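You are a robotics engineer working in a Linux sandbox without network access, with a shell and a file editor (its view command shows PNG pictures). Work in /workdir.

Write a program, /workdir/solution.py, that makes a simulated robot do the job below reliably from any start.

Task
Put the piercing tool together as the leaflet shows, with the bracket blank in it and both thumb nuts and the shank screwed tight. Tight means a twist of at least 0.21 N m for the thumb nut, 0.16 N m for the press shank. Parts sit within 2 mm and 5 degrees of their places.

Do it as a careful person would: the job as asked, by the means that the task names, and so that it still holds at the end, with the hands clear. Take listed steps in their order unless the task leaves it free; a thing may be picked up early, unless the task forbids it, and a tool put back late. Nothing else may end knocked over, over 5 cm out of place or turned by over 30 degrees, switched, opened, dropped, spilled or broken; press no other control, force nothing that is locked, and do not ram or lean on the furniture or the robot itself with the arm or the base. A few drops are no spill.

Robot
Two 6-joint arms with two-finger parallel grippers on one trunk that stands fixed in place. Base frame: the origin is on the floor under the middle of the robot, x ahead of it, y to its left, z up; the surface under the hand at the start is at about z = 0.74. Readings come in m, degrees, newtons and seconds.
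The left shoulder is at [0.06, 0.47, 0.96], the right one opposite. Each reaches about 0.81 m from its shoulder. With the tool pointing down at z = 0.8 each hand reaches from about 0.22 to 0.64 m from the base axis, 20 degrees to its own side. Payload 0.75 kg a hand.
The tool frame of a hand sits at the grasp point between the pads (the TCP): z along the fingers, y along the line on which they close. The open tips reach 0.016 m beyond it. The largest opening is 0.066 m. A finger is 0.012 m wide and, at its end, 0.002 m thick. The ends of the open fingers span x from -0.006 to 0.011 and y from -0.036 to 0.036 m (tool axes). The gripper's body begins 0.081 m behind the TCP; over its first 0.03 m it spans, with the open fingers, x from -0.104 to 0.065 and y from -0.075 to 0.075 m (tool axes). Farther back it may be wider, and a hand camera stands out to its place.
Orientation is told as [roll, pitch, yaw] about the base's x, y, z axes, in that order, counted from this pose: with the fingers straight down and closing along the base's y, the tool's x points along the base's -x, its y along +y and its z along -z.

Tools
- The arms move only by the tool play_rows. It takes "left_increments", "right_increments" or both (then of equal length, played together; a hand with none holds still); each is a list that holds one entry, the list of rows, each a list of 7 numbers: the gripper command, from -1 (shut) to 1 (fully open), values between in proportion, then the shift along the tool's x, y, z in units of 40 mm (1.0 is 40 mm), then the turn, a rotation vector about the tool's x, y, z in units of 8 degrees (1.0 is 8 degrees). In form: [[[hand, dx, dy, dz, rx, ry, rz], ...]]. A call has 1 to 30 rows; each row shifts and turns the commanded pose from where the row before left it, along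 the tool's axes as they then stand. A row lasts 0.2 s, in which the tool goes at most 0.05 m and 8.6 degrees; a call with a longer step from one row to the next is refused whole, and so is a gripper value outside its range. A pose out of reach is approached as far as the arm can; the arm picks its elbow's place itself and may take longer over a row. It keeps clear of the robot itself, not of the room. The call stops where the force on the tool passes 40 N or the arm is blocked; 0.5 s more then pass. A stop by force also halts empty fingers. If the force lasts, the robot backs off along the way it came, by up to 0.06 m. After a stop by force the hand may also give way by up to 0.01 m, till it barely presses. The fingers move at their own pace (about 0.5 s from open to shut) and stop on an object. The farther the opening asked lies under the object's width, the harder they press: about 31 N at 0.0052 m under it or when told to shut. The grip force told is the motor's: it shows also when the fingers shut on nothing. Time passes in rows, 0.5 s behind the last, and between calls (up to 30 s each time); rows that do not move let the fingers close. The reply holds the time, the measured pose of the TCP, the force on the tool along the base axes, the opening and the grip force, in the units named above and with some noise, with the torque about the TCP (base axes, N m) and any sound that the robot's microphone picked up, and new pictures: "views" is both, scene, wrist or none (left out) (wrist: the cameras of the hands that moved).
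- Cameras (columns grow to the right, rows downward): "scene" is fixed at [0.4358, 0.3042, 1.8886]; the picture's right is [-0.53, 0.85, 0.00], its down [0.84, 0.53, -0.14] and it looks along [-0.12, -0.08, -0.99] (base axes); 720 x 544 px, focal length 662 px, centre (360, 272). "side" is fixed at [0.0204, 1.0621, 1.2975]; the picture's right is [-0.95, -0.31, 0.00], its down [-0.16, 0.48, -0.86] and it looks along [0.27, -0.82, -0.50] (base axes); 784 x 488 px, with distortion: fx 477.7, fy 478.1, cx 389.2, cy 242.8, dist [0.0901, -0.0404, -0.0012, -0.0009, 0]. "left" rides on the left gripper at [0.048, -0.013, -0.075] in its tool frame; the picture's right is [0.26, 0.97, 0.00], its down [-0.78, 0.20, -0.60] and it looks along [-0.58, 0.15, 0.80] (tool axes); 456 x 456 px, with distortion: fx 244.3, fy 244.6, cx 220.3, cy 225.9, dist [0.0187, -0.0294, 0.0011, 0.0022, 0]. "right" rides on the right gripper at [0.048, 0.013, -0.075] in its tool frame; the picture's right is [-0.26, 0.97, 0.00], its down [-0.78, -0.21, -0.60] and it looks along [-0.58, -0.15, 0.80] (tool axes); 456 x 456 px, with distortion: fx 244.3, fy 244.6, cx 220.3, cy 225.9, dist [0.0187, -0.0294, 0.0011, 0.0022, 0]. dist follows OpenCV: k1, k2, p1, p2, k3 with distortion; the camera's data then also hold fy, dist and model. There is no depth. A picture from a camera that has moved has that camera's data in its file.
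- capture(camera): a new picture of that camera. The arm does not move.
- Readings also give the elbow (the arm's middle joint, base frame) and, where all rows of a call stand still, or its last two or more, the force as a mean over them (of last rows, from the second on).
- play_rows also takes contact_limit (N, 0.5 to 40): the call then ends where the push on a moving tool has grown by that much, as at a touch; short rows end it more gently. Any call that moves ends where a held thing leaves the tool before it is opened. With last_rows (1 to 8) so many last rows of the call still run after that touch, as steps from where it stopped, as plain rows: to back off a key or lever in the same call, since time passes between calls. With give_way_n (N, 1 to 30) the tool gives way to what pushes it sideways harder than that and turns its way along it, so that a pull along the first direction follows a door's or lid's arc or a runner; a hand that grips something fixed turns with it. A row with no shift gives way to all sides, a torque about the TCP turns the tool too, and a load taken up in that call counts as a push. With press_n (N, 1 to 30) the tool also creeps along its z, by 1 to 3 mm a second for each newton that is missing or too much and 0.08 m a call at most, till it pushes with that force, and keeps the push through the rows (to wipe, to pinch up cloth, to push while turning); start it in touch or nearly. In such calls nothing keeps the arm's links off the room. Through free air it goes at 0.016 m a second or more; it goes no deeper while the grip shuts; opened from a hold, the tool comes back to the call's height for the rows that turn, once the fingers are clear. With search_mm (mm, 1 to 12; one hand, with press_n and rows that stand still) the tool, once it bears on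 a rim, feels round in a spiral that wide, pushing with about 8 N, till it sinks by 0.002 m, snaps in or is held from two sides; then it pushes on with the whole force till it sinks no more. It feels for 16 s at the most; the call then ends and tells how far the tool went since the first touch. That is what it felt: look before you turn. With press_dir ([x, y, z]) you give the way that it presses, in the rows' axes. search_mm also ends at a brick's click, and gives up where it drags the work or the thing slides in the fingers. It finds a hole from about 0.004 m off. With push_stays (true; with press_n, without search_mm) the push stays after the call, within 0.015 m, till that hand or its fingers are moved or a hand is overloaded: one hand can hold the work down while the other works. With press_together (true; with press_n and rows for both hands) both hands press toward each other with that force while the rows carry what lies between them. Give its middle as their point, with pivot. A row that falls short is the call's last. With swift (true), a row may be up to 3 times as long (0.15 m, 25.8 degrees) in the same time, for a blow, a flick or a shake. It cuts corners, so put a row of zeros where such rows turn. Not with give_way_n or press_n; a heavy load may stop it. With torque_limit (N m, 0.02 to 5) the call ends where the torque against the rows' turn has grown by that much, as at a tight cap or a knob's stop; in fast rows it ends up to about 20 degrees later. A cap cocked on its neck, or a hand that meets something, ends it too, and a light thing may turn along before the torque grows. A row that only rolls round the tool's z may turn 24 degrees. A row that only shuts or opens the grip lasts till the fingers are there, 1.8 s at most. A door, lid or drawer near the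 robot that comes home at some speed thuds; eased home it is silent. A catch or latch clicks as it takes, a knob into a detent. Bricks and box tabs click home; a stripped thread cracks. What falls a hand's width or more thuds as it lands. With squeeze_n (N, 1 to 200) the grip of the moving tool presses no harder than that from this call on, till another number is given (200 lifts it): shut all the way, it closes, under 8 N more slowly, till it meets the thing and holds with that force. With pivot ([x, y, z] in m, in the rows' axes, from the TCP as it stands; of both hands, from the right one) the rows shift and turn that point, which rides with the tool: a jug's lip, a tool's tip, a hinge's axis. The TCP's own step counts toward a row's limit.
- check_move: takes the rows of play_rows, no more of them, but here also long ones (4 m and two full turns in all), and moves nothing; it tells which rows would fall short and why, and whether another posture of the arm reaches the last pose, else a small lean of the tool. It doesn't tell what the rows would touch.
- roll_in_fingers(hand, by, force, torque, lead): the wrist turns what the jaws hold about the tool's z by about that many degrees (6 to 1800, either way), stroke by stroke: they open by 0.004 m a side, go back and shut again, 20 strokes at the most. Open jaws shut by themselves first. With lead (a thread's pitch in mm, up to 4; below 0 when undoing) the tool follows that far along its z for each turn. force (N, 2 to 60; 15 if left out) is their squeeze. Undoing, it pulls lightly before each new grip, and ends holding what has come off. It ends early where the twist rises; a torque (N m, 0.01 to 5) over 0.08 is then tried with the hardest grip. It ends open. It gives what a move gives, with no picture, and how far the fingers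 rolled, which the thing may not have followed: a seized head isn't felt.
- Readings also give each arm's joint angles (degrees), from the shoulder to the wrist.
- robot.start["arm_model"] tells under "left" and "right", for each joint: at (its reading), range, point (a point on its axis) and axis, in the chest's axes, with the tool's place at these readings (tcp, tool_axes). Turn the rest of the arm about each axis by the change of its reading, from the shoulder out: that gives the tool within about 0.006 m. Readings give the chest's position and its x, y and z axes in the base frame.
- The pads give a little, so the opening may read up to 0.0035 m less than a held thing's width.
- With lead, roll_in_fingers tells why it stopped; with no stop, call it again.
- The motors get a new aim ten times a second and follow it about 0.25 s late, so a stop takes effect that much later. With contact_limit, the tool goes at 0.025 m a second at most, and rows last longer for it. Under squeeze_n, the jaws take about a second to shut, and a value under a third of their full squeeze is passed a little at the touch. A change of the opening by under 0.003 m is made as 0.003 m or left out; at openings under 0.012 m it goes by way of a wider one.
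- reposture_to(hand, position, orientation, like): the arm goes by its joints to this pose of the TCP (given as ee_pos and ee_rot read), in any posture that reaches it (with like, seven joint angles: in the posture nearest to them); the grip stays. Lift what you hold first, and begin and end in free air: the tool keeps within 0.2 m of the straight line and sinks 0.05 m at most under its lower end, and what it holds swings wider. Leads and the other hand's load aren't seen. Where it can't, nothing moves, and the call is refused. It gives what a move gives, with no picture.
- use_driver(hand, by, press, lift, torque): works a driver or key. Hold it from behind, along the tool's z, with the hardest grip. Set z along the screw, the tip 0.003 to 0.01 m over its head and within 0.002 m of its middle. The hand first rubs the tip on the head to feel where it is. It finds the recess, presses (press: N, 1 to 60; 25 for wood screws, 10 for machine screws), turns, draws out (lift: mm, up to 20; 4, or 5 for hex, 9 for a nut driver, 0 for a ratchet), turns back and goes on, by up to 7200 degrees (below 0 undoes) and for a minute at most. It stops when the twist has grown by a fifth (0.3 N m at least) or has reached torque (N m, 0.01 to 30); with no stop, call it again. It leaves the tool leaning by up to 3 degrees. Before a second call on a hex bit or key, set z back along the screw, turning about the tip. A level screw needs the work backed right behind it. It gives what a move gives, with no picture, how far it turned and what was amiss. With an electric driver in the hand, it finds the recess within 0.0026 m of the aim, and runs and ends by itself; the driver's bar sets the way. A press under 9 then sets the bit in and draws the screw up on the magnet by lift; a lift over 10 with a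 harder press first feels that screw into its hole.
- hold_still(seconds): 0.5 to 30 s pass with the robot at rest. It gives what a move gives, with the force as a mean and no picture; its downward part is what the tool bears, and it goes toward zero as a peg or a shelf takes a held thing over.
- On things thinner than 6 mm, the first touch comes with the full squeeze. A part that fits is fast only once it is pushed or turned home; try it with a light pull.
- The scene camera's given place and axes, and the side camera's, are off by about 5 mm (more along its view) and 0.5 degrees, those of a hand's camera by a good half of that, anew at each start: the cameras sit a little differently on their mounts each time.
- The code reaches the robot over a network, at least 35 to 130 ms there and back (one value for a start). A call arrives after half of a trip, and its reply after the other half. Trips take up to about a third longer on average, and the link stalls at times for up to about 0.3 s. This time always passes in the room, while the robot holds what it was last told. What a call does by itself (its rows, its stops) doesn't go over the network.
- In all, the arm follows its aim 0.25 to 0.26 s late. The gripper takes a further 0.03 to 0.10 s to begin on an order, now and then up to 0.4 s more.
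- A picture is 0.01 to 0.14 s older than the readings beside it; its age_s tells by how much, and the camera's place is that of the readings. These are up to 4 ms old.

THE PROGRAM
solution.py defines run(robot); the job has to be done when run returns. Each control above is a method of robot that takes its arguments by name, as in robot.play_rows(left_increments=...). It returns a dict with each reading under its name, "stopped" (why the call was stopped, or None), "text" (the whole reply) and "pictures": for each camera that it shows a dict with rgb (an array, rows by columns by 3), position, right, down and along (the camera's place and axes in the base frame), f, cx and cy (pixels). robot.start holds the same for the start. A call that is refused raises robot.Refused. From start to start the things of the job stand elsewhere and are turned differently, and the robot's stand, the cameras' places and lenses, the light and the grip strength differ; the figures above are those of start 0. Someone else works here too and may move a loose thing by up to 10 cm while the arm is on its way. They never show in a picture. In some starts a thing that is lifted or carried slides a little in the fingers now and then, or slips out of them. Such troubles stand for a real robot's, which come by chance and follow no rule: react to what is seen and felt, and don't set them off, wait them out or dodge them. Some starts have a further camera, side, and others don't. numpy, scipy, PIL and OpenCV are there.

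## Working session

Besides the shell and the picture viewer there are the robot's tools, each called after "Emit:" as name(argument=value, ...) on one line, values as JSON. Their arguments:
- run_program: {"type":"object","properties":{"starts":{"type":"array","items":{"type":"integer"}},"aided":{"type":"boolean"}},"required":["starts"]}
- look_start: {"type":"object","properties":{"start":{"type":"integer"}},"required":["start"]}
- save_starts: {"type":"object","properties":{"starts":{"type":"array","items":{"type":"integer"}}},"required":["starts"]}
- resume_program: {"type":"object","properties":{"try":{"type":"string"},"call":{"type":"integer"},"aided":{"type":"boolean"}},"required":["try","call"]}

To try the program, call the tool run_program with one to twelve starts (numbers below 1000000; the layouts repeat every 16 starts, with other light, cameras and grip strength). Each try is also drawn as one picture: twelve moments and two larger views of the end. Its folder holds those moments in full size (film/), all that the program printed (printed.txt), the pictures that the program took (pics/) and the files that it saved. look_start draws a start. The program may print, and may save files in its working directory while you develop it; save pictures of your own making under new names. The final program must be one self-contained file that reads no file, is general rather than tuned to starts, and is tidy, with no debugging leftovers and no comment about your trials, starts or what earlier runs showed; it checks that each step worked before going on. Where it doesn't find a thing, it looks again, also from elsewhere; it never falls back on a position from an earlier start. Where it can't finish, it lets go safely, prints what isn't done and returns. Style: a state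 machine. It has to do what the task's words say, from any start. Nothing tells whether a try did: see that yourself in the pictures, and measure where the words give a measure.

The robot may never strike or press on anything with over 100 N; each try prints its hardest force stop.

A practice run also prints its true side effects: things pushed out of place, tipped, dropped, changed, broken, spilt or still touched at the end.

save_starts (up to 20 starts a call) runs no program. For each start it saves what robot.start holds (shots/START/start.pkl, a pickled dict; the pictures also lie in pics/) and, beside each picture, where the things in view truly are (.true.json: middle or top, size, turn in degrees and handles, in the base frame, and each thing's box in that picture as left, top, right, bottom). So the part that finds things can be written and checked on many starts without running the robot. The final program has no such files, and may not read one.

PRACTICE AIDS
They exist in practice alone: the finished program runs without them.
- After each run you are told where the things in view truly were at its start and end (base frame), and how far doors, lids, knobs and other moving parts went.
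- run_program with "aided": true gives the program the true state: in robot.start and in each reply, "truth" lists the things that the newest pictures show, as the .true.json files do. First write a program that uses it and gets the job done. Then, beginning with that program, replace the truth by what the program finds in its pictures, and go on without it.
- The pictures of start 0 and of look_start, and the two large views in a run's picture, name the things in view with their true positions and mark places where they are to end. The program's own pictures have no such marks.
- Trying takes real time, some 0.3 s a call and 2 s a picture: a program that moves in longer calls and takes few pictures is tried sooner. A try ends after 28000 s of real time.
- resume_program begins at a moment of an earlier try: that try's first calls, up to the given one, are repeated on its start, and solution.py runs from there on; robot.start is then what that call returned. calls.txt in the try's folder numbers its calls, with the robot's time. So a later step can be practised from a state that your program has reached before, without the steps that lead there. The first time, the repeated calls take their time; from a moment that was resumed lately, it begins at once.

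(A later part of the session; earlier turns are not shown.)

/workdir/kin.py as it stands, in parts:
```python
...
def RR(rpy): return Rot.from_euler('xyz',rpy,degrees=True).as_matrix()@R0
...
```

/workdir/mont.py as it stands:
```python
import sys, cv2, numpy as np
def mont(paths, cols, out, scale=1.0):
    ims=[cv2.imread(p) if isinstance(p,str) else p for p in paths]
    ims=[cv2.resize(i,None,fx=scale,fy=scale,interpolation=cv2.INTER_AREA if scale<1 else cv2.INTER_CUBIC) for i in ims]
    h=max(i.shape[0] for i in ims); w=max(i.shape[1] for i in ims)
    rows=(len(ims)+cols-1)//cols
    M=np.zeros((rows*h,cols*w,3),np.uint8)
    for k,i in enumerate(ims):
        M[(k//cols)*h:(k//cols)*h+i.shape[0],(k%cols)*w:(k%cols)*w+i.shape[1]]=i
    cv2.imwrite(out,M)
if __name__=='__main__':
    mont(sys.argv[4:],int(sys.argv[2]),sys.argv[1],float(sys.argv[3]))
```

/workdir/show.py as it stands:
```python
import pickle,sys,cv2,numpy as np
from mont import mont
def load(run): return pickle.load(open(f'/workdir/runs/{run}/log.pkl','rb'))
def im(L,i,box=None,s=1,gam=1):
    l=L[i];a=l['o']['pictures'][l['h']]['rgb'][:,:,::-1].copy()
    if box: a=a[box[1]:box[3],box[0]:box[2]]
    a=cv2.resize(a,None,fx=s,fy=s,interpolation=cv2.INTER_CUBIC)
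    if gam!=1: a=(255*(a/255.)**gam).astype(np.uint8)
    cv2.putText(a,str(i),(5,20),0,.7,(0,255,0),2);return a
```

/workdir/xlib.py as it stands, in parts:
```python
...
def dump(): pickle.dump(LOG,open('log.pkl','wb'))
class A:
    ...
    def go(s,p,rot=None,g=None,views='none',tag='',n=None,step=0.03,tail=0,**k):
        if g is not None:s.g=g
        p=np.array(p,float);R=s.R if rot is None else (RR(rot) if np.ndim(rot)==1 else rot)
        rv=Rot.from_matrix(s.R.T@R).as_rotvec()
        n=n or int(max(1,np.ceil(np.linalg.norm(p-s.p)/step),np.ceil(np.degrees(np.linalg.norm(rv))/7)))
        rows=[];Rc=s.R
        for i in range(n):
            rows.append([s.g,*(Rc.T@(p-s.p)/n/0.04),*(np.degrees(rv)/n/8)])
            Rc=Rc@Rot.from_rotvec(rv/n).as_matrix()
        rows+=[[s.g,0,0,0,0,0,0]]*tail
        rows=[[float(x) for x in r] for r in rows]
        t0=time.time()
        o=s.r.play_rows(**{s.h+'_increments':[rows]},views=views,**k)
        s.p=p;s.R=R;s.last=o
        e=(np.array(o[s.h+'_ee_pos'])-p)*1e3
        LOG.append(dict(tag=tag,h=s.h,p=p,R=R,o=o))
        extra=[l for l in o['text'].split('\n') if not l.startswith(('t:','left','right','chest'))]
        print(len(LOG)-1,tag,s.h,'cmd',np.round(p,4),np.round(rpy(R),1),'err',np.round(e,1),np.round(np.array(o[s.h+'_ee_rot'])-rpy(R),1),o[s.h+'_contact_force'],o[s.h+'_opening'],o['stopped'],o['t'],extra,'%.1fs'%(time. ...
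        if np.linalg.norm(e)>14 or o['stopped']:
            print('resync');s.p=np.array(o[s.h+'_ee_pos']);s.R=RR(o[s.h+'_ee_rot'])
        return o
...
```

View /workdir/v/a.png

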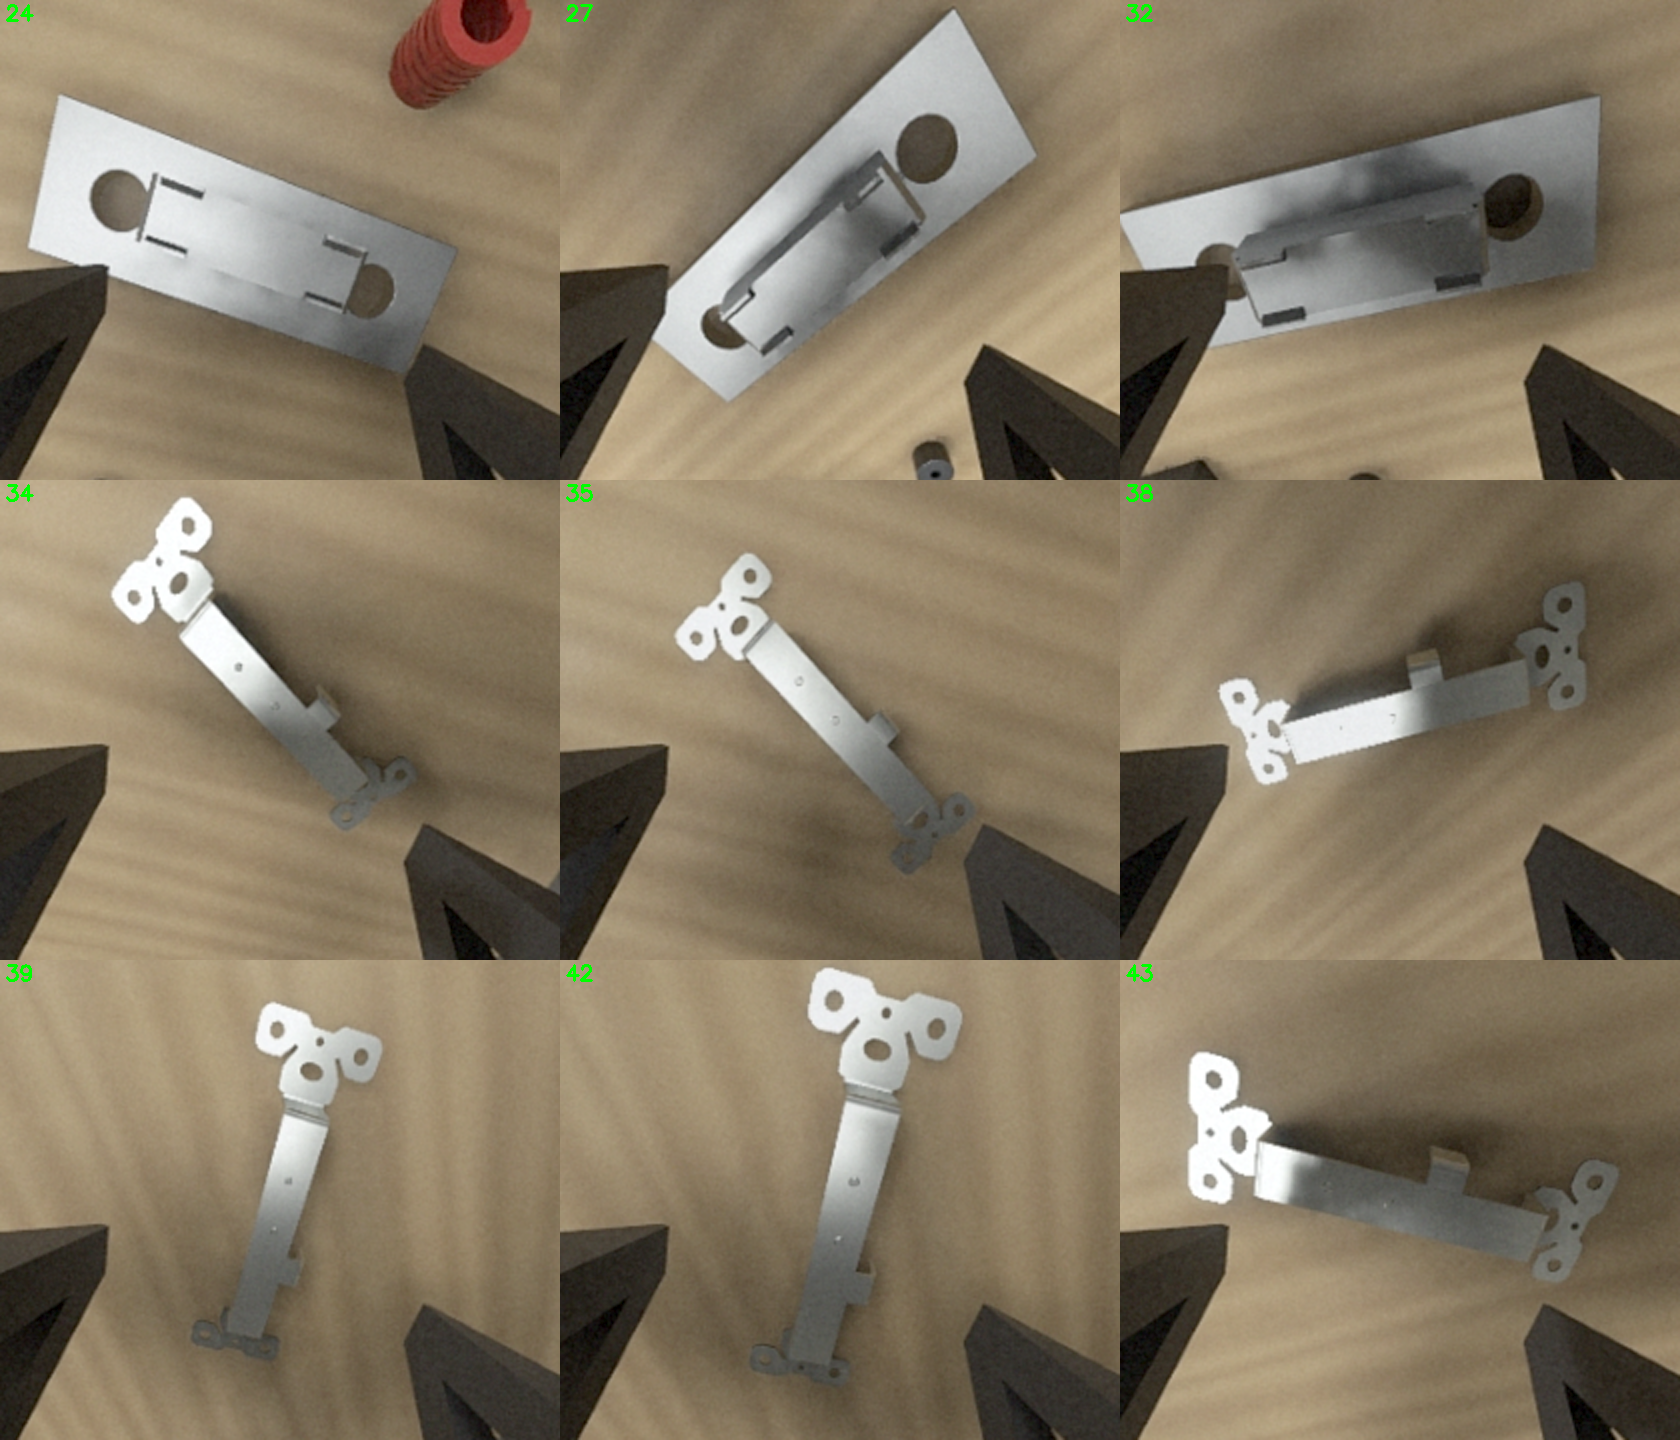

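```bash
cd /workdir; python3 -c "
from show import *
L=load('003_start0')
mont([im(L,i,None,1.25,.45) for i in (49,52,55)],3,'v/a.png')
mont([im(L,i,(130,50,330,220),2.2,.7) for i in (135,137,139,140,141,143,146,147,149,150,152,153)],4,'v/b.png')"
```

```text
(no output)
```

View /workdir/v/a.png

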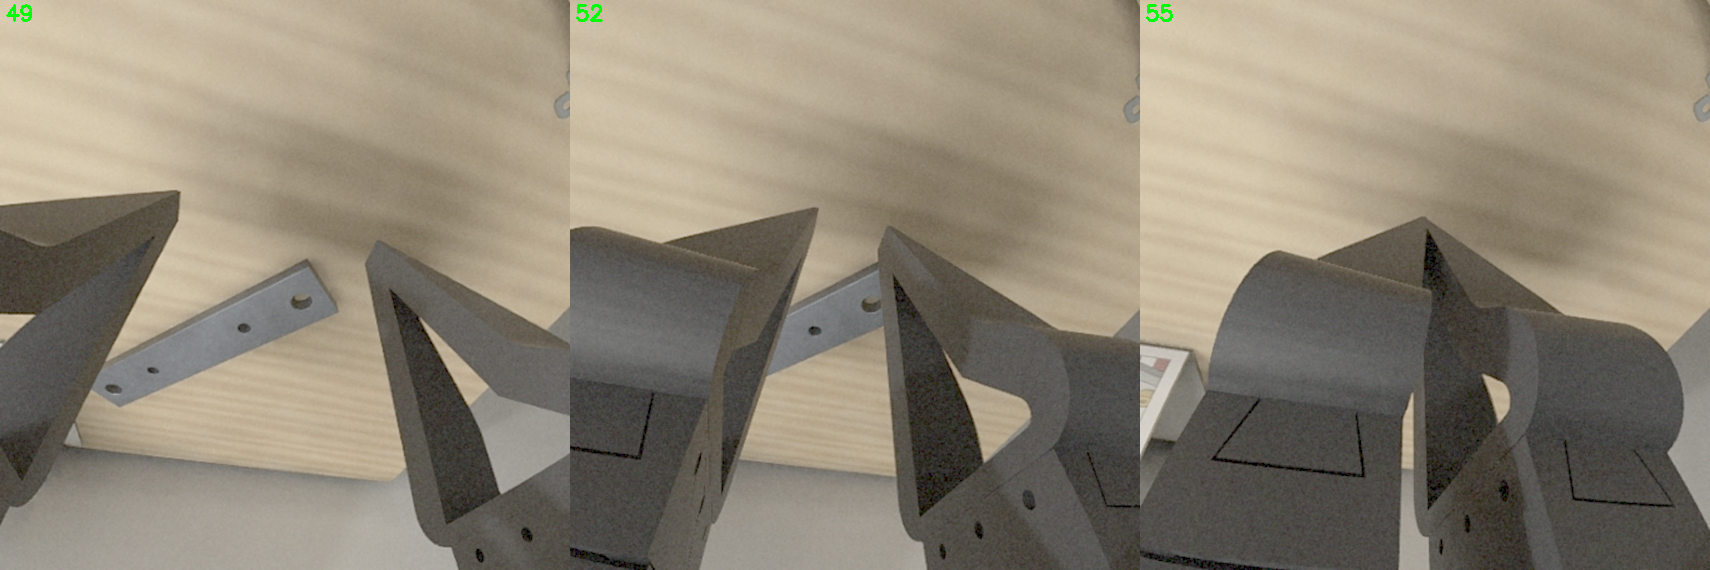

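View /workdir/v/b.png

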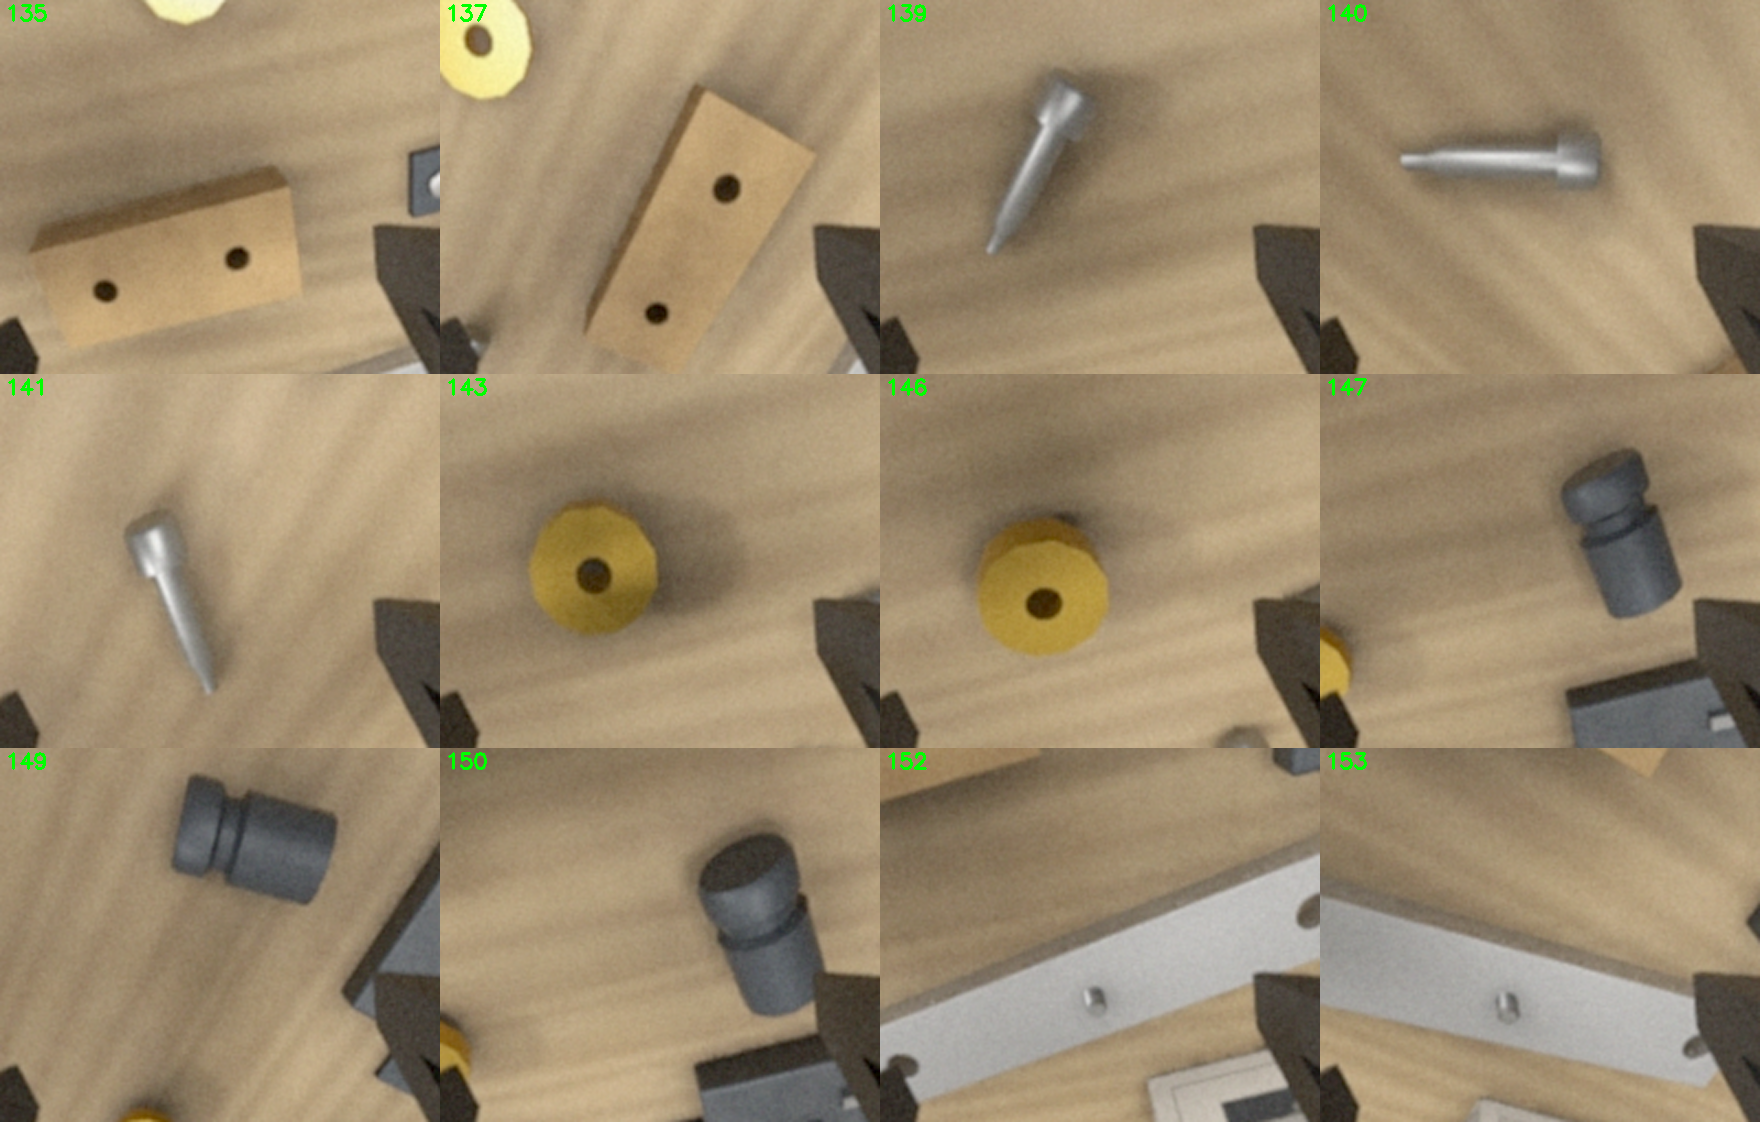

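```bash
cd /workdir; cat >> show.py <<'E'
def camof(p):
    T=np.eye(4);T[:3,:3]=np.array([p['right'],p['down'],p['along']]).T;T[:3,3]=p['position'];return T
def proj(p,P,T=None):
    T=camof(p) if T is None else T
    c=(P-T[:3,3])@T[:3,:3];x=c[...,0]/c[...,2];y=c[...,1]/c[...,2]
    k1,k2,p1,p2,k3=p.get('dist',np.zeros(5));r=x*x+y*y;k=1+r*(k1+r*(k2+r*k3))
    u=p['f']*(x*k+2*p1*x*y+p2*(r+2*x*x))+p['cx'];v=p.get('fy',p['f'])*(y*k+p1*(r+2*y*y)+2*p2*x*y)+p['cy']
    return np.stack([u,v],-1)
def rect(p,c,yaw,w,h,s,gam=.7,T=None,grid=10):
    a=np.radians(yaw);X,Y=np.meshgrid((np.arange(int(w*s))-w*s/2)/s,-(np.arange(int(h*s))-h*s/2)/s)
    P=np.stack([c[0]+(X*np.cos(a)-Y*np.sin(a))/1e3,c[1]+(X*np.sin(a)+Y*np.cos(a))/1e3,0*X+c[2]],-1)
    uv=proj(p,P,T).astype(np.float32)
    o=cv2.remap(p['rgb'][:,:,::-1].copy(),uv[...,0],uv[...,1],cv2.INTER_CUBIC);o=(255*(o/255.)**gam).astype(np.uint8)
    if grid:
      for x in range(-300,300,grid):
        for y in range(-300,300,grid):
            cv2.circle(o,(int(w*s/2+x*s),int(h*s/2-y*s)),2 if x==0 or y==0 else 1,(0,0,255) if x==0 or y==0 else (0,255,0),-1)
    return o
def pic(L,i): return L[i]['o']['pictures'][L[i]['h']]
E
python3 -c "
from show import *
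L=load('003_start0')
mont([rect(pic(L,3),(.37,.14,.76),-90,300,120,3),rect(pic(L,24),(.278,.358,.754),-97,150,70,6),rect(pic(L,45),(.507,.517,.75),135,225,80,4),rect(pic(L,35),(.284,.63,.741),57,150,70,6),rect(pic(L,135),(.36,-.07,.765),-90,150,70,6),rect(pic(L,140),(.392,-.214,.745),46+90,75,35,12)],2,'v/a.png')"
```

```text
(no output)
```

View /workdir/v/a.png

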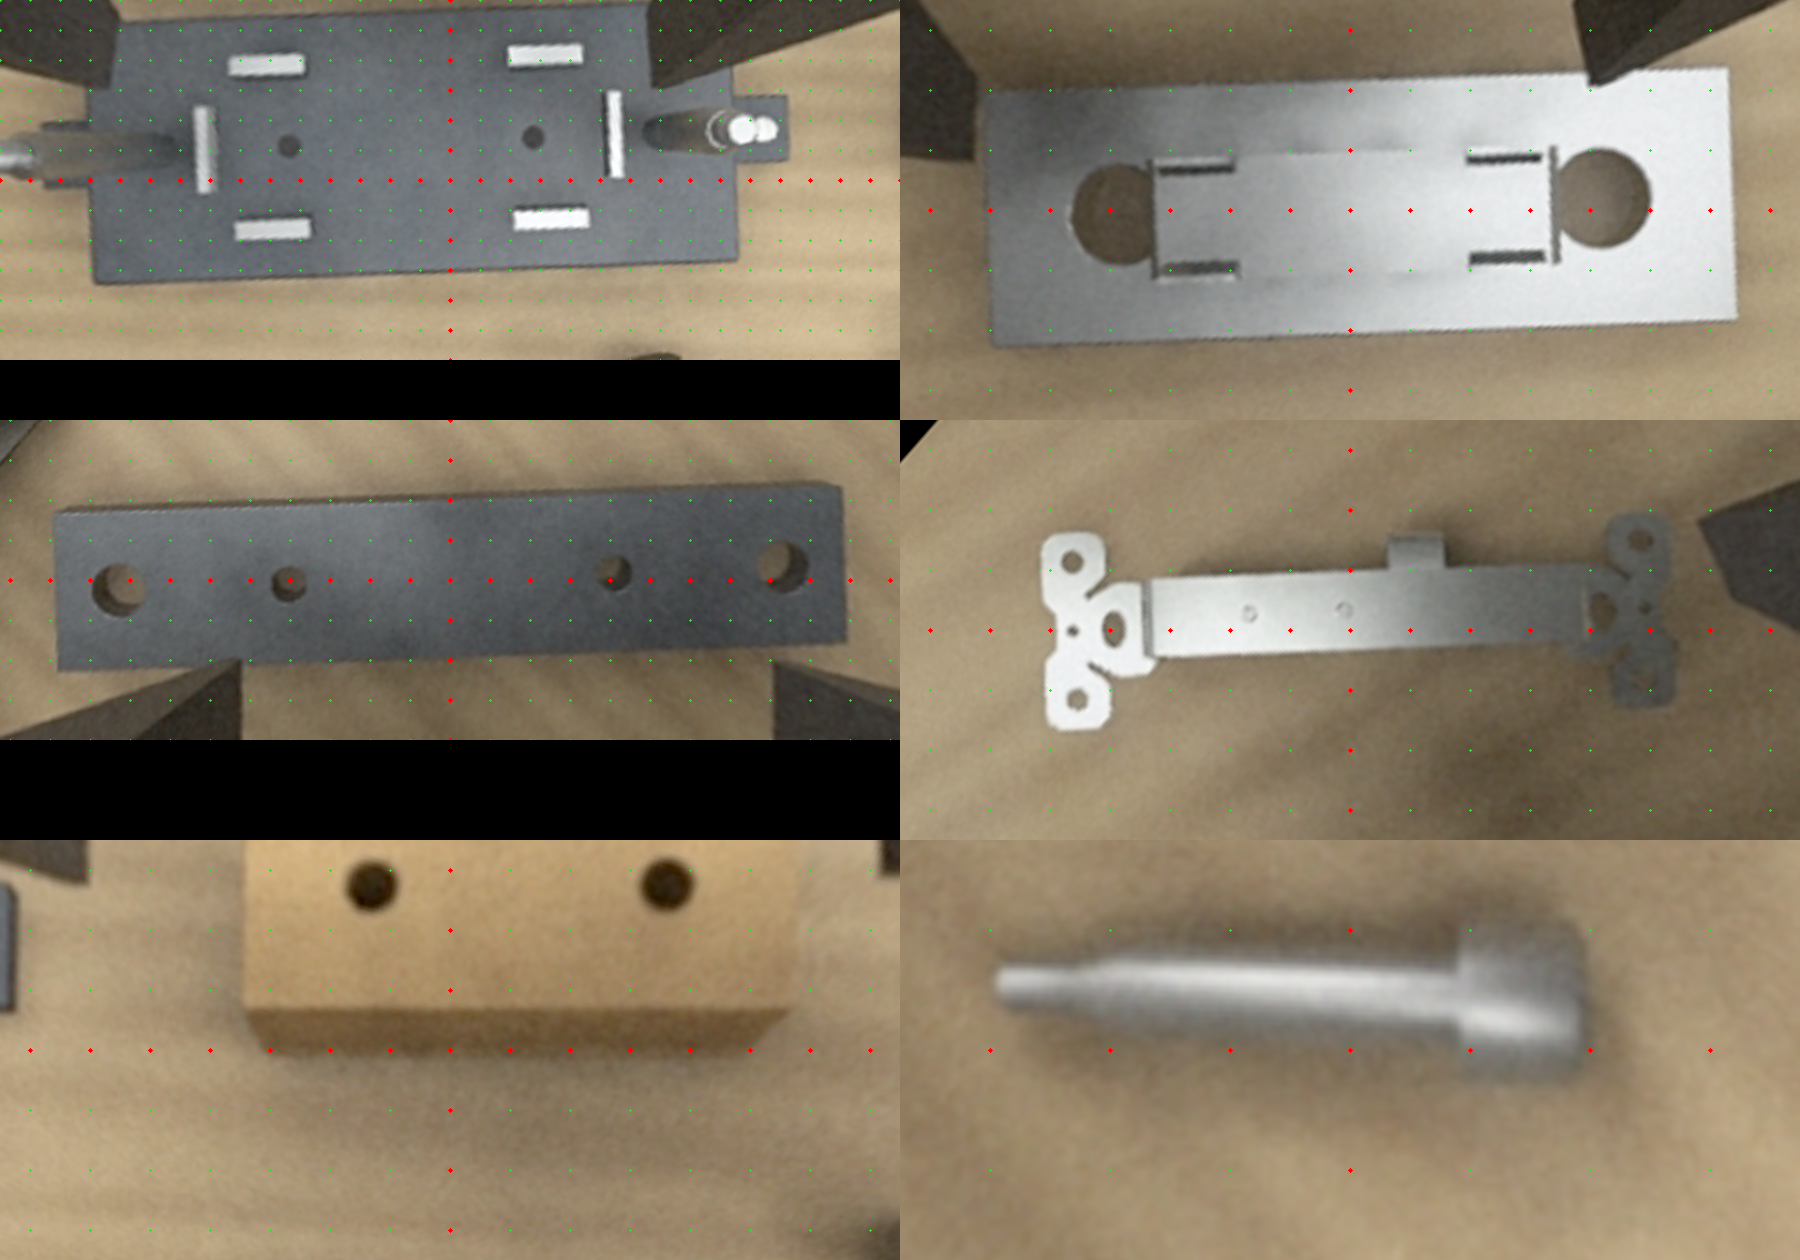

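```bash
mkdir -p /workdir/src; cd /workdir; cat > src/s10_geometry.py <<'E'
import time

import cv2
import numpy as np
from scipy import ndimage
from scipy.spatial import ConvexHull
from scipy.spatial.transform import Rotation

MM = 0.001
DEG = np.pi / 180
UP = np.array([0.0, 0.0, 1.0])


# ------------------------------------------------------------------ poses

def rot_x(a):
    c, s = np.cos(a), np.sin(a)
    return np.array([[1, 0, 0], [0, c, -s], [0, s, c]])


def rot_y(a):
    c, s = np.cos(a), np.sin(a)
    return np.array([[c, 0, s], [0, 1, 0], [-s, 0, c]])


def rot_z(a):
    c, s = np.cos(a), np.sin(a)
    return np.array([[c, -s, 0], [s, c, 0], [0, 0, 1]])


def rot_exp(v):
    return cv2.Rodrigues(np.asarray(v, float))[0]


def rot_log(R):
    v = 0.5 * np.array([R[2, 1] - R[1, 2], R[0, 2] - R[2, 0], R[1, 0] - R[0, 1]])
    sine, cosine = np.sqrt(v @ v), 0.5 * (np.trace(R) - 1)
    if cosine < -0.9:
        return Rotation.from_matrix(R).as_rotvec()
    return v if sine < 1e-9 else v * (np.arctan2(sine, cosine) / sine)


def pose(R=None, p=(0, 0, 0)):
    T = np.eye(4)
    if R is not None:
        T[:3, :3] = R
    T[:3, 3] = p
    return T


def inverse(T):
    return pose(T[:3, :3].T, -T[:3, :3].T @ T[:3, 3])


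def carry(T, points):
    return np.asarray(points, float) @ T[:3, :3].T + T[:3, 3]


def nudged(T, step):
    """T shifted by step[:3] and turned about its own origin by step[3:], both in the outer frame."""
    return pose(rot_exp(step[3:]) @ T[:3, :3], T[:3, 3] + step[:3])


def shifted(T, shift):
    return pose(T[:3, :3], T[:3, 3] + shift)


def raised(T, height):
    return shifted(T, height * UP)


def between(A, B):
    """The step with nudged(A, step) == B."""
    return np.concatenate([B[:3, 3] - A[:3, 3], rot_log(B[:3, :3] @ A[:3, :3].T)])


def length(v):
    return float(np.linalg.norm(v))


def wrapped(a, period=2 * np.pi):
    return (a + period / 2) % period - period / 2


E
cat > src/s20_shape.py <<'E'
# ------------------------------------------------------------------ shapes

def rectangle(x0, x1, y0, y1, z):
    return np.array([[x0, y0, z], [x1, y0, z], [x1, y1, z], [x0, y1, z]], float)


def ring(x, y, z, radius, count):
    a = np.arange(count) * 2 * np.pi / count
    return np.stack([x + radius * np.cos(a), y + radius * np.sin(a), np.full(count, float(z))], 1)


class Shape:
    """The edges that a thing shows and the convex solids that it fills; built in mm, kept in m."""

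    def __init__(self, spacing=2.0):
        self.spacing = spacing
        self.points = np.zeros((0, 3))
        self.tangents = np.zeros((0, 3))
        self.cones = []
        self.solids = []

    def _add_edge(self, points, tangents):
        self.points = np.vstack([self.points, points * MM])
        self.tangents = np.vstack([self.tangents, tangents])

    def _shares(self, span):
        count = int(span / self.spacing + 0.137) + 1
        return (np.arange(count)[:, None] + 0.5) / count

    def line(self, a, b):
        a, b = np.array(a, float), np.array(b, float)
        shares = self._shares(length(b - a))
        self._add_edge(a + shares * (b - a), np.tile((b - a) / length(b - a), (len(shares), 1)))
        return self

    def loop(self, corners):
        for a, b in zip(corners, np.roll(corners, -1, 0)):
            self.line(a, b)
        return self

    def circle(self, x, y, z, radius):
        unit = ring(0, 0, 0, 1, max(12, len(self._shares(2 * np.pi * radius))))
        self._add_edge([x, y, z] + radius * unit, np.cross(UP, unit))
        return self

    def solid(self, corners):
        corners = np.asarray(corners, float) * MM
        planes = ConvexHull(corners).equations
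        first = np.unique(planes.round(7), axis=0, return_index=True)[1]
        self.solids.append((corners, planes[first]))
        return self

    def prism(self, bottom, top):
        for a, b in zip(bottom, top):
            self.line(a, b)
        return self.loop(bottom).loop(top).solid(np.vstack([bottom, top]))

    def box(self, x0, x1, y0, y1, z0, z1):
        return self.prism(rectangle(x0, x1, y0, y1, z0), rectangle(x0, x1, y0, y1, z1))

    def cone(self, z0, r0, z1, r1, x=0.0, y=0.0, rims=(True, True)):
        for z, r, shown in ((z0, r0, rims[0]), (z1, r1, rims[1])):
            if shown:
                self.circle(x, y, z, r)
        shares = self._shares(z1 - z0)
        self.cones.append((np.array([x, y, z0, r0, z1, r1]) * MM, shares))
        return self.solid(np.vstack([ring(x, y, z0, r0, 16), ring(x, y, z1, r1, 16)]))

    def edges(self, eye):
        """Points and tangents of all edges, with the outlines of round parts as seen from eye."""
        points, tangents = [self.points], [self.tangents]
        for (x, y, z0, r0, z1, r1), shares in self.cones:
            dx, dy = eye[0] - x, eye[1] - y
            cosine = (r0 + (r1 - r0) * (eye[2] - z0) / (z1 - z0)) / max(np.hypot(dx, dy), 1e-9)
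            if abs(cosine) >= 1:
                continue
            for side in (1, -1):
                a = np.arctan2(dy, dx) + side * np.arccos(cosine)
                low = np.array([x + r0 * np.cos(a), y + r0 * np.sin(a), z0])
                high = np.array([x + r1 * np.cos(a), y + r1 * np.sin(a), z1])
                points.append(low + shares * (high - low))
                tangents.append(np.tile((high - low) / length(high - low), (len(shares), 1)))
        return np.vstack(points), np.vstack(tangents)

    def hides(self, points, eye, grown=0.0):
        """Which of the points lie behind or in one of the solids as seen from eye."""
        hidden = np.zeros(len(points), bool)
        rays = points - eye
        spans = np.linalg.norm(rays, axis=1)
        for _, planes in self.solids:
            room = grown - (planes[:, :3] @ eye + planes[:, 3])
            rate = rays @ planes[:, :3].T
            meet = room / np.where(np.abs(rate) < 1e-12, 1e-12, rate)
            enter = np.where(rate <= -1e-12, meet, 0).max(1)
            leave = np.where(rate > -1e-12, meet, 1).min(1)
            hidden |= (np.minimum(leave, 1) - np.maximum(enter, 0)) * spans > 0.3 * MM
        return hidden

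    def depth(self, points):
        """How far each point lies inside the solids (below zero: about how far outside)."""
        return np.max([-(points @ p[:, :3].T + p[:, 3]).max(1) for _, p in self.solids], 0)


E
cat > src/s30_picture.py <<'E'
# ------------------------------------------------------------------ pictures

class Picture:
    """One picture with its lens; points are given in the camera's own frame."""

    def __init__(self, data):
        self.rgb = np.asarray(data["rgb"], np.float32)
        self.height, self.width = self.rgb.shape[:2]
        self.focal = np.array([data["f"], data.get("fy", data["f"])], float)
        self.centre = np.array([data["cx"], data["cy"]], float) - 0.5
        self.dist = np.array(data.get("dist", np.zeros(5)), float)
        self.told_pose = pose(Rotation.from_matrix(
            np.array([data["right"], data["down"], data["along"]], float).T).as_matrix(), data["position"])
        self.tones = cv2.GaussianBlur(self.rgb, (0, 0), 0.6)

    def project(self, points):
        flat = points[..., :2] / np.maximum(points[..., 2:], 1e-3)
        flat = np.clip(flat, -1.6, 1.6)
        x, y = flat[..., 0], flat[..., 1]
        k1, k2, p1, p2, k3 = self.dist
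        rr = x * x + y * y
        near = np.minimum(rr, 2.0)
        k = 1 + near * (k1 + near * (k2 + near * k3))
        bent = np.stack([x * k + 2 * p1 * x * y + p2 * (rr + 2 * x * x),
                         y * k + p1 * (rr + 2 * y * y) + 2 * p2 * x * y], -1)
        return bent * self.focal + self.centre

    def covers(self, pixels, border=2):
        u, v = pixels[..., 0], pixels[..., 1]
        return (u > border) & (v > border) & (u < self.width - 1 - border) & (v < self.height - 1 - border)

    @staticmethod
    def sample(image, pixels):
        """The image's values at a 2-D array of pixels."""
        return cv2.remap(image, pixels.astype(np.float32), None, cv2.INTER_LINEAR, borderMode=cv2.BORDER_REPLICATE)


E
cat > build.py <<'E'
import glob,sys
def build(out,pat='/workdir/src/s*.py',extra=''):
    s=''.join(open(f).read() for f in sorted(glob.glob(pat)))
    open(out,'w').write(s.rstrip()+'\n'+extra)
if __name__=='__main__': build('/workdir/core.py')
E
cat > cal.py <<'E'
# offline bundle fit of shapes and camera poses
import build; build.build('/workdir/core.py')
from core import *
from show import load,pic,mont
import kin
np.set_printoptions(precision=2,suppress=True,linewidth=170)
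def fmask(P):
    m=(cv2.GaussianBlur(P.rgb,(0,0),1).max(2)<FT).astype(np.uint8)
    m=cv2.morphologyEx(m,cv2.MORPH_OPEN,np.ones((5,5)))
    return m
def finger_shape(op):
    s=Shape()
    for g in (1,-1):
        y=op*500
        s.solid([[x,g*(y+d),z] for x,d,z in ((8,-1,18),(-8,-1,18),(8,4,18),(-8,4,18),(22,-1,-50),(-22,-1,-50),(22,24,-50),(-22,24,-50),(22,-1,-72),(-22,-1,-72),(22,26,-72),(-22,26,-72))])
    return s
def search(P,uv,n,rng):
    s=np.arange(-rng-1,rng+1.01,0.5);t=np.stack([-n[:,1],n[:,0]],1)
    pr=sum(P.sample(P.tones,uv[:,None]+s[None,:,None]*n[:,None]+k*t[:,None]) for k in(-1,0,1))/3
    g=np.linalg.norm(pr[:,2:]-pr[:,:-2],axis=2);s=s[1:-1]
    pk=(g[:,1:-1]>g[:,:-2])&(g[:,1:-1]>=g[:,2:])
    sc=np.where(pk,np.sqrt(g[:,1:-1])*np.exp(-.5*(s[1:-1]/(0.7*rng))**2),0);k=sc.argmax(1)+1;i=np.arange(len(k))
    a,b,c=g[i,k-1],g[i,k],g[i,k+1]
    off=s[k]+.25*(a-c)/np.minimum(a-2*b+c,-1e-6)
    return off,np.where(sc.max(1)>0,b,0)
class Obs:
    def __init__(s,l,Tobj):
        s.l=l;s.h=l['h'];o=l['o'];s.P=Picture(o['pictures'][s.h]);s.op=o[s.h+'_opening']
        s.tool=pose(kin.RR(o[s.h+'_ee_rot']),o[s.h+'_ee_pos']);s.C=inverse(s.P.told_pose)@s.tool
        s.T0=inverse(s.P.told_pose)@Tobj;s.T=s.T0.copy();s.F=finger_shape(s.op);s.others=[]
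    def match(s,sh,rng):
        eye=inverse(s.T)[:3,3];p,t=sh.edges(eye);pc=carry(s.T,p);uv=s.P.project(pc)
        ok=s.P.covers(uv,4)&~sh.hides(p,eye)
        Ci=inverse(s.C)
        if s.F is not None: ok&=~s.F.hides(carry(Ci,pc),Ci[:3,3])
        d=s.P.project(carry(s.T,p+t*1e-4))-uv;ln=np.linalg.norm(d,axis=1);ok&=ln>0.25*1e-4*244/pc[:,2]
        s.idx=np.nonzero(ok)[0];d=(d/ln[:,None])[ok];s.n=np.stack([-d[:,1],d[:,0]],1);s.uv=uv[ok];s.eye=eye
        off,g=search(s.P,s.uv,s.n,rng);s.q=s.uv+off[:,None]*s.n;s.w=np.clip((g-3)/12,0,1);s.off=off
    def res(s,p,T): return ((s.P.project(carry(T,p))-s.q)*s.n).sum(1)
    def draw(s,sc=2,box=None,gam=.7):
        a=cv2.resize((255*(s.P.rgb[:,:,::-1]/255)**gam).astype(np.uint8),None,fx=sc,fy=sc,interpolation=cv2.INTER_CUBIC)
        for u,o,w in zip(s.uv,s.off,s.w):
            cv2.circle(a,tuple(int(x) for x in np.round(((u+.5)*sc-.5)*8)),6,(0,255,0) if abs(o)<.8 and w>.2 else (0,0,255),-1,cv2.LINE_AA,3)
        if box:
            c=((s.uv.min(0)+s.uv.max(0))/2*sc).astype(int);x=max(0,c[0]-box[0]//2);y=max(0,c[1]-box[1]//2);a=a[y:y+box[1],x:x+box[0]]
        return a
def coarse(o,sh,R=30):
    o.match(sh,2);g=o.P.tones;gx=cv2.Sobel(g,-1,1,0)/8;gy=cv2.Sobel(g,-1,0,1)/8
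    best=None
    sh_=np.stack(np.meshgrid(np.arange(-R,R+1,1.),np.arange(-R,R+1,1.)),-1).reshape(-1,2)
    c=o.uv.mean(0)
    for a in np.arange(-4,4.1,1.)*DEG:
      for k in (.97,1,1.03):
        M=rot_z(a)[:2,:2];uv=((o.uv-c)@M.T*k+c)[::2];n=(o.n@M.T)[::2]
        px=uv[None]+sh_[:,None]
        v=np.linalg.norm(o.P.sample(gx,px)*n[None,:,0,None]+o.P.sample(gy,px)*n[None,:,1,None],axis=2)
        sc=np.minimum(v,12).mean(1);j=sc.argmax()
        if best is None or sc[j]>best[0]: best=(sc[j],(o.uv-c)@M.T*k+c+sh_[j])
    p=sh.edges(o.eye)[0][o.idx];tgt=best[1]
    for it in range(4):
        r=(o.P.project(carry(o.T,p))-tgt).ravel();J=np.stack([((o.P.project(carry(nudged(o.T,1e-5*e),p))-tgt).ravel()-r)/1e-5 for e in np.eye(6)],1)
        W=np.diag(1/np.array([.01]*3+[.02]*3)**2)*len(p)/4
        o.T=nudged(o.T,-np.linalg.solve(J.T@J+W,J.T@r+W@between(o.T0,o.T)))
def bundle(obs,make,par,free,rngs=(6,4,3,2,2,1.5,1.5),prior=(.01,.05),psig=2.0):
    par=dict(par);p0=dict(par);K=len(free)
    for rng in rngs:
        sh=make(**par);shs=[make(**{**par,k:par[k]+1e-3}) for k in free]
        N=K+6*len(obs);H=np.zeros((N,N));b=np.zeros(N);rms=[]
        for i,o in enumerate(obs):
            o.match(sh,rng);p=sh.edges(o.eye)[0][o.idx];r=o.res(p,o.T)
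            J=[(o.res(x.edges(o.eye)[0][o.idx],o.T)-r)/1e-3 for x in shs]+[(o.res(p,nudged(o.T,1e-6*e))-r)/1e-6 for e in np.eye(6)]
            J=np.stack(J,1);w=o.w/(1+(r/(.35*rng))**2)**2
            ix=np.r_[np.arange(K),K+6*i+np.arange(6)]
            H[np.ix_(ix,ix)]+=J.T@(J*w[:,None]);b[ix]+=J.T@(w*r);rms.append(np.sqrt((w*r*r).sum()/w.sum()))
            W=1/np.array([prior[0]]*3+[prior[1]]*3)**2;ii=ix[K:];H[ii,ii]+=W;b[ii]+=W*between(o.T0,o.T)
            o.info=(J.T@(J*w[:,None]))[K:,K:]
        for j,k in enumerate(free): H[j,j]+=1/psig**2;b[j]+=(par[k]-p0[k])/psig**2
        d=-np.linalg.solve(H,b)
        for j,k in enumerate(free): par[k]+=d[j]
        for i,o in enumerate(obs): o.T=nudged(o.T,d[K+6*i:K+6*i+6])
    sd=np.sqrt(np.diag(np.linalg.inv(H)))[:K]*.5
    print(' '.join(f'{k}={par[k]:.2f}({s:.2f})' for k,s in zip(free,sd)),'rms',np.round(np.mean(rms),2))
    sh=make(**par)
    for o in obs:o.match(sh,1.5)
    return par
E
cat > cal_base.py <<'E'
from cal import *
import pickle
def make(L,W,H,px,pr,ph,sr,sh,tr,th,fx,fl,fy0,fy1,fy2,fh,ex0,ex1,ex2,el,hx,hr,lx,lw,lh,bx,br,bh,cr,ch):
    s=Shape(3);s.box(-L,L,-W,W,0,H)
    for g in (1,-1):
        s.cone(H,pr,ph,pr,g*px,rims=(False,True)).cone(ph+ch,sr,sh,sr,g*px,rims=(False,False)).cone(sh,sr,th,tr,g*px,rims=(False,True))
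        s.circle(g*hx,0,H,hr)
        s.box(g*L,g*lx,-lw,lw,0,lh).cone(lh,br,bh,br,g*bx,rims=(False,True))
        s.prism(rectangle(g*ex0,g*ex1,-el,el,H),rectangle(g*ex2,g*ex1,-el,el,H+fh))
        for k in (1,-1):
            s.prism(rectangle(g*fx-fl,g*fx+fl,k*fy0,k*fy1,H),rectangle(g*fx-fl,g*fx+fl,k*fy2,k*fy1,H+fh))
    return s
par=dict(L=110,W=45,H=20,px=84,pr=6,ph=100,sr=4,sh=115,tr=3,th=118,fx=47,fl=12.5,fy0=23,fy1=30,fy2=28,fh=6,ex0=65,ex1=72,ex2=70,el=15,hx=41,hr=4,lx=129,lw=11,lh=5,bx=120,br=5,bh=8,cr=4,ch=1)
if __name__=='__main__':
    L=load('003_start0');To=pose(rot_z(-89*DEG),[.38,.14,.74])
    obs=[Obs(L[i],To) for i in list(range(2,14))+[15,16,17,18,19,21]]
    sh=make(**par)
    for o in obs: coarse(o,sh)
    par=bundle(obs,make,par,[],rngs=(5,4,3))
    par=bundle(obs,make,par,['L','W','H','fx','fl','ph','th','sh','lx','lw','lh'],rngs=(5,4,4,3,3),psig=5)
    par=bundle(obs,make,par,[k for k in par if k not in('px','cr','ch')],rngs=(3,3,2,2,2,1.5,1.5))
    pickle.dump((par,[(o.h,o.l['o'],o.T,o.info) for o in obs]),open('base.pkl','wb'))
    mont([obs[i].draw(2,(620,500)) for i in (0,1,8,9,13,17)],3,'v/a.png')
E
time python3 cal_base.py
```

```text
 rms 0.57
L=109.17(0.03) W=44.47(0.01) H=17.04(0.05) fx=46.19(0.02) fl=12.07(0.02) ph=96.26(0.14) th=114.10(0.10) sh=111.44(0.42) lx=128.91(0.09) lw=12.09(0.03) lh=4.39(0.09) rms 0.45
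L=109.17(0.05) W=44.45(0.02) H=17.00(0.06) pr=5.86(0.01) ph=96.52(0.18) sr=3.93(0.04) sh=111.89(0.47) tr=2.95(0.03) th=114.13(0.14) fx=46.07(0.03) fl=12.10(0.02) fy0=22.78(0.03) fy1=30.03(0.02) fy2=30.06(0.02) fh=6.39(0.04) ex0=64.52(0.05) ex1=69.99(0.04) ex2=70.01(0.04) el=14.03(0.04) hx=41.21(0.04) hr=3.81(0.03) lx=130.95(0.10) lw=11.90(0.03) lh=4.95(0.09) bx=121.67(0.08) br=4.27(0.03) bh=7.96(0.11) rms 0.23/workdir/cal.py:37: RuntimeWarning: invalid value encountered in divide
  s.idx=np.nonzero(ok)[0];d=(d/ln[:,None])[ok];s.n=np.stack([-d[:,1],d[:,0]],1);s.uv=uv[ok];s.eye=eye

real	0m38.869s
user	0m39.977s
sys	0m2.948s
```

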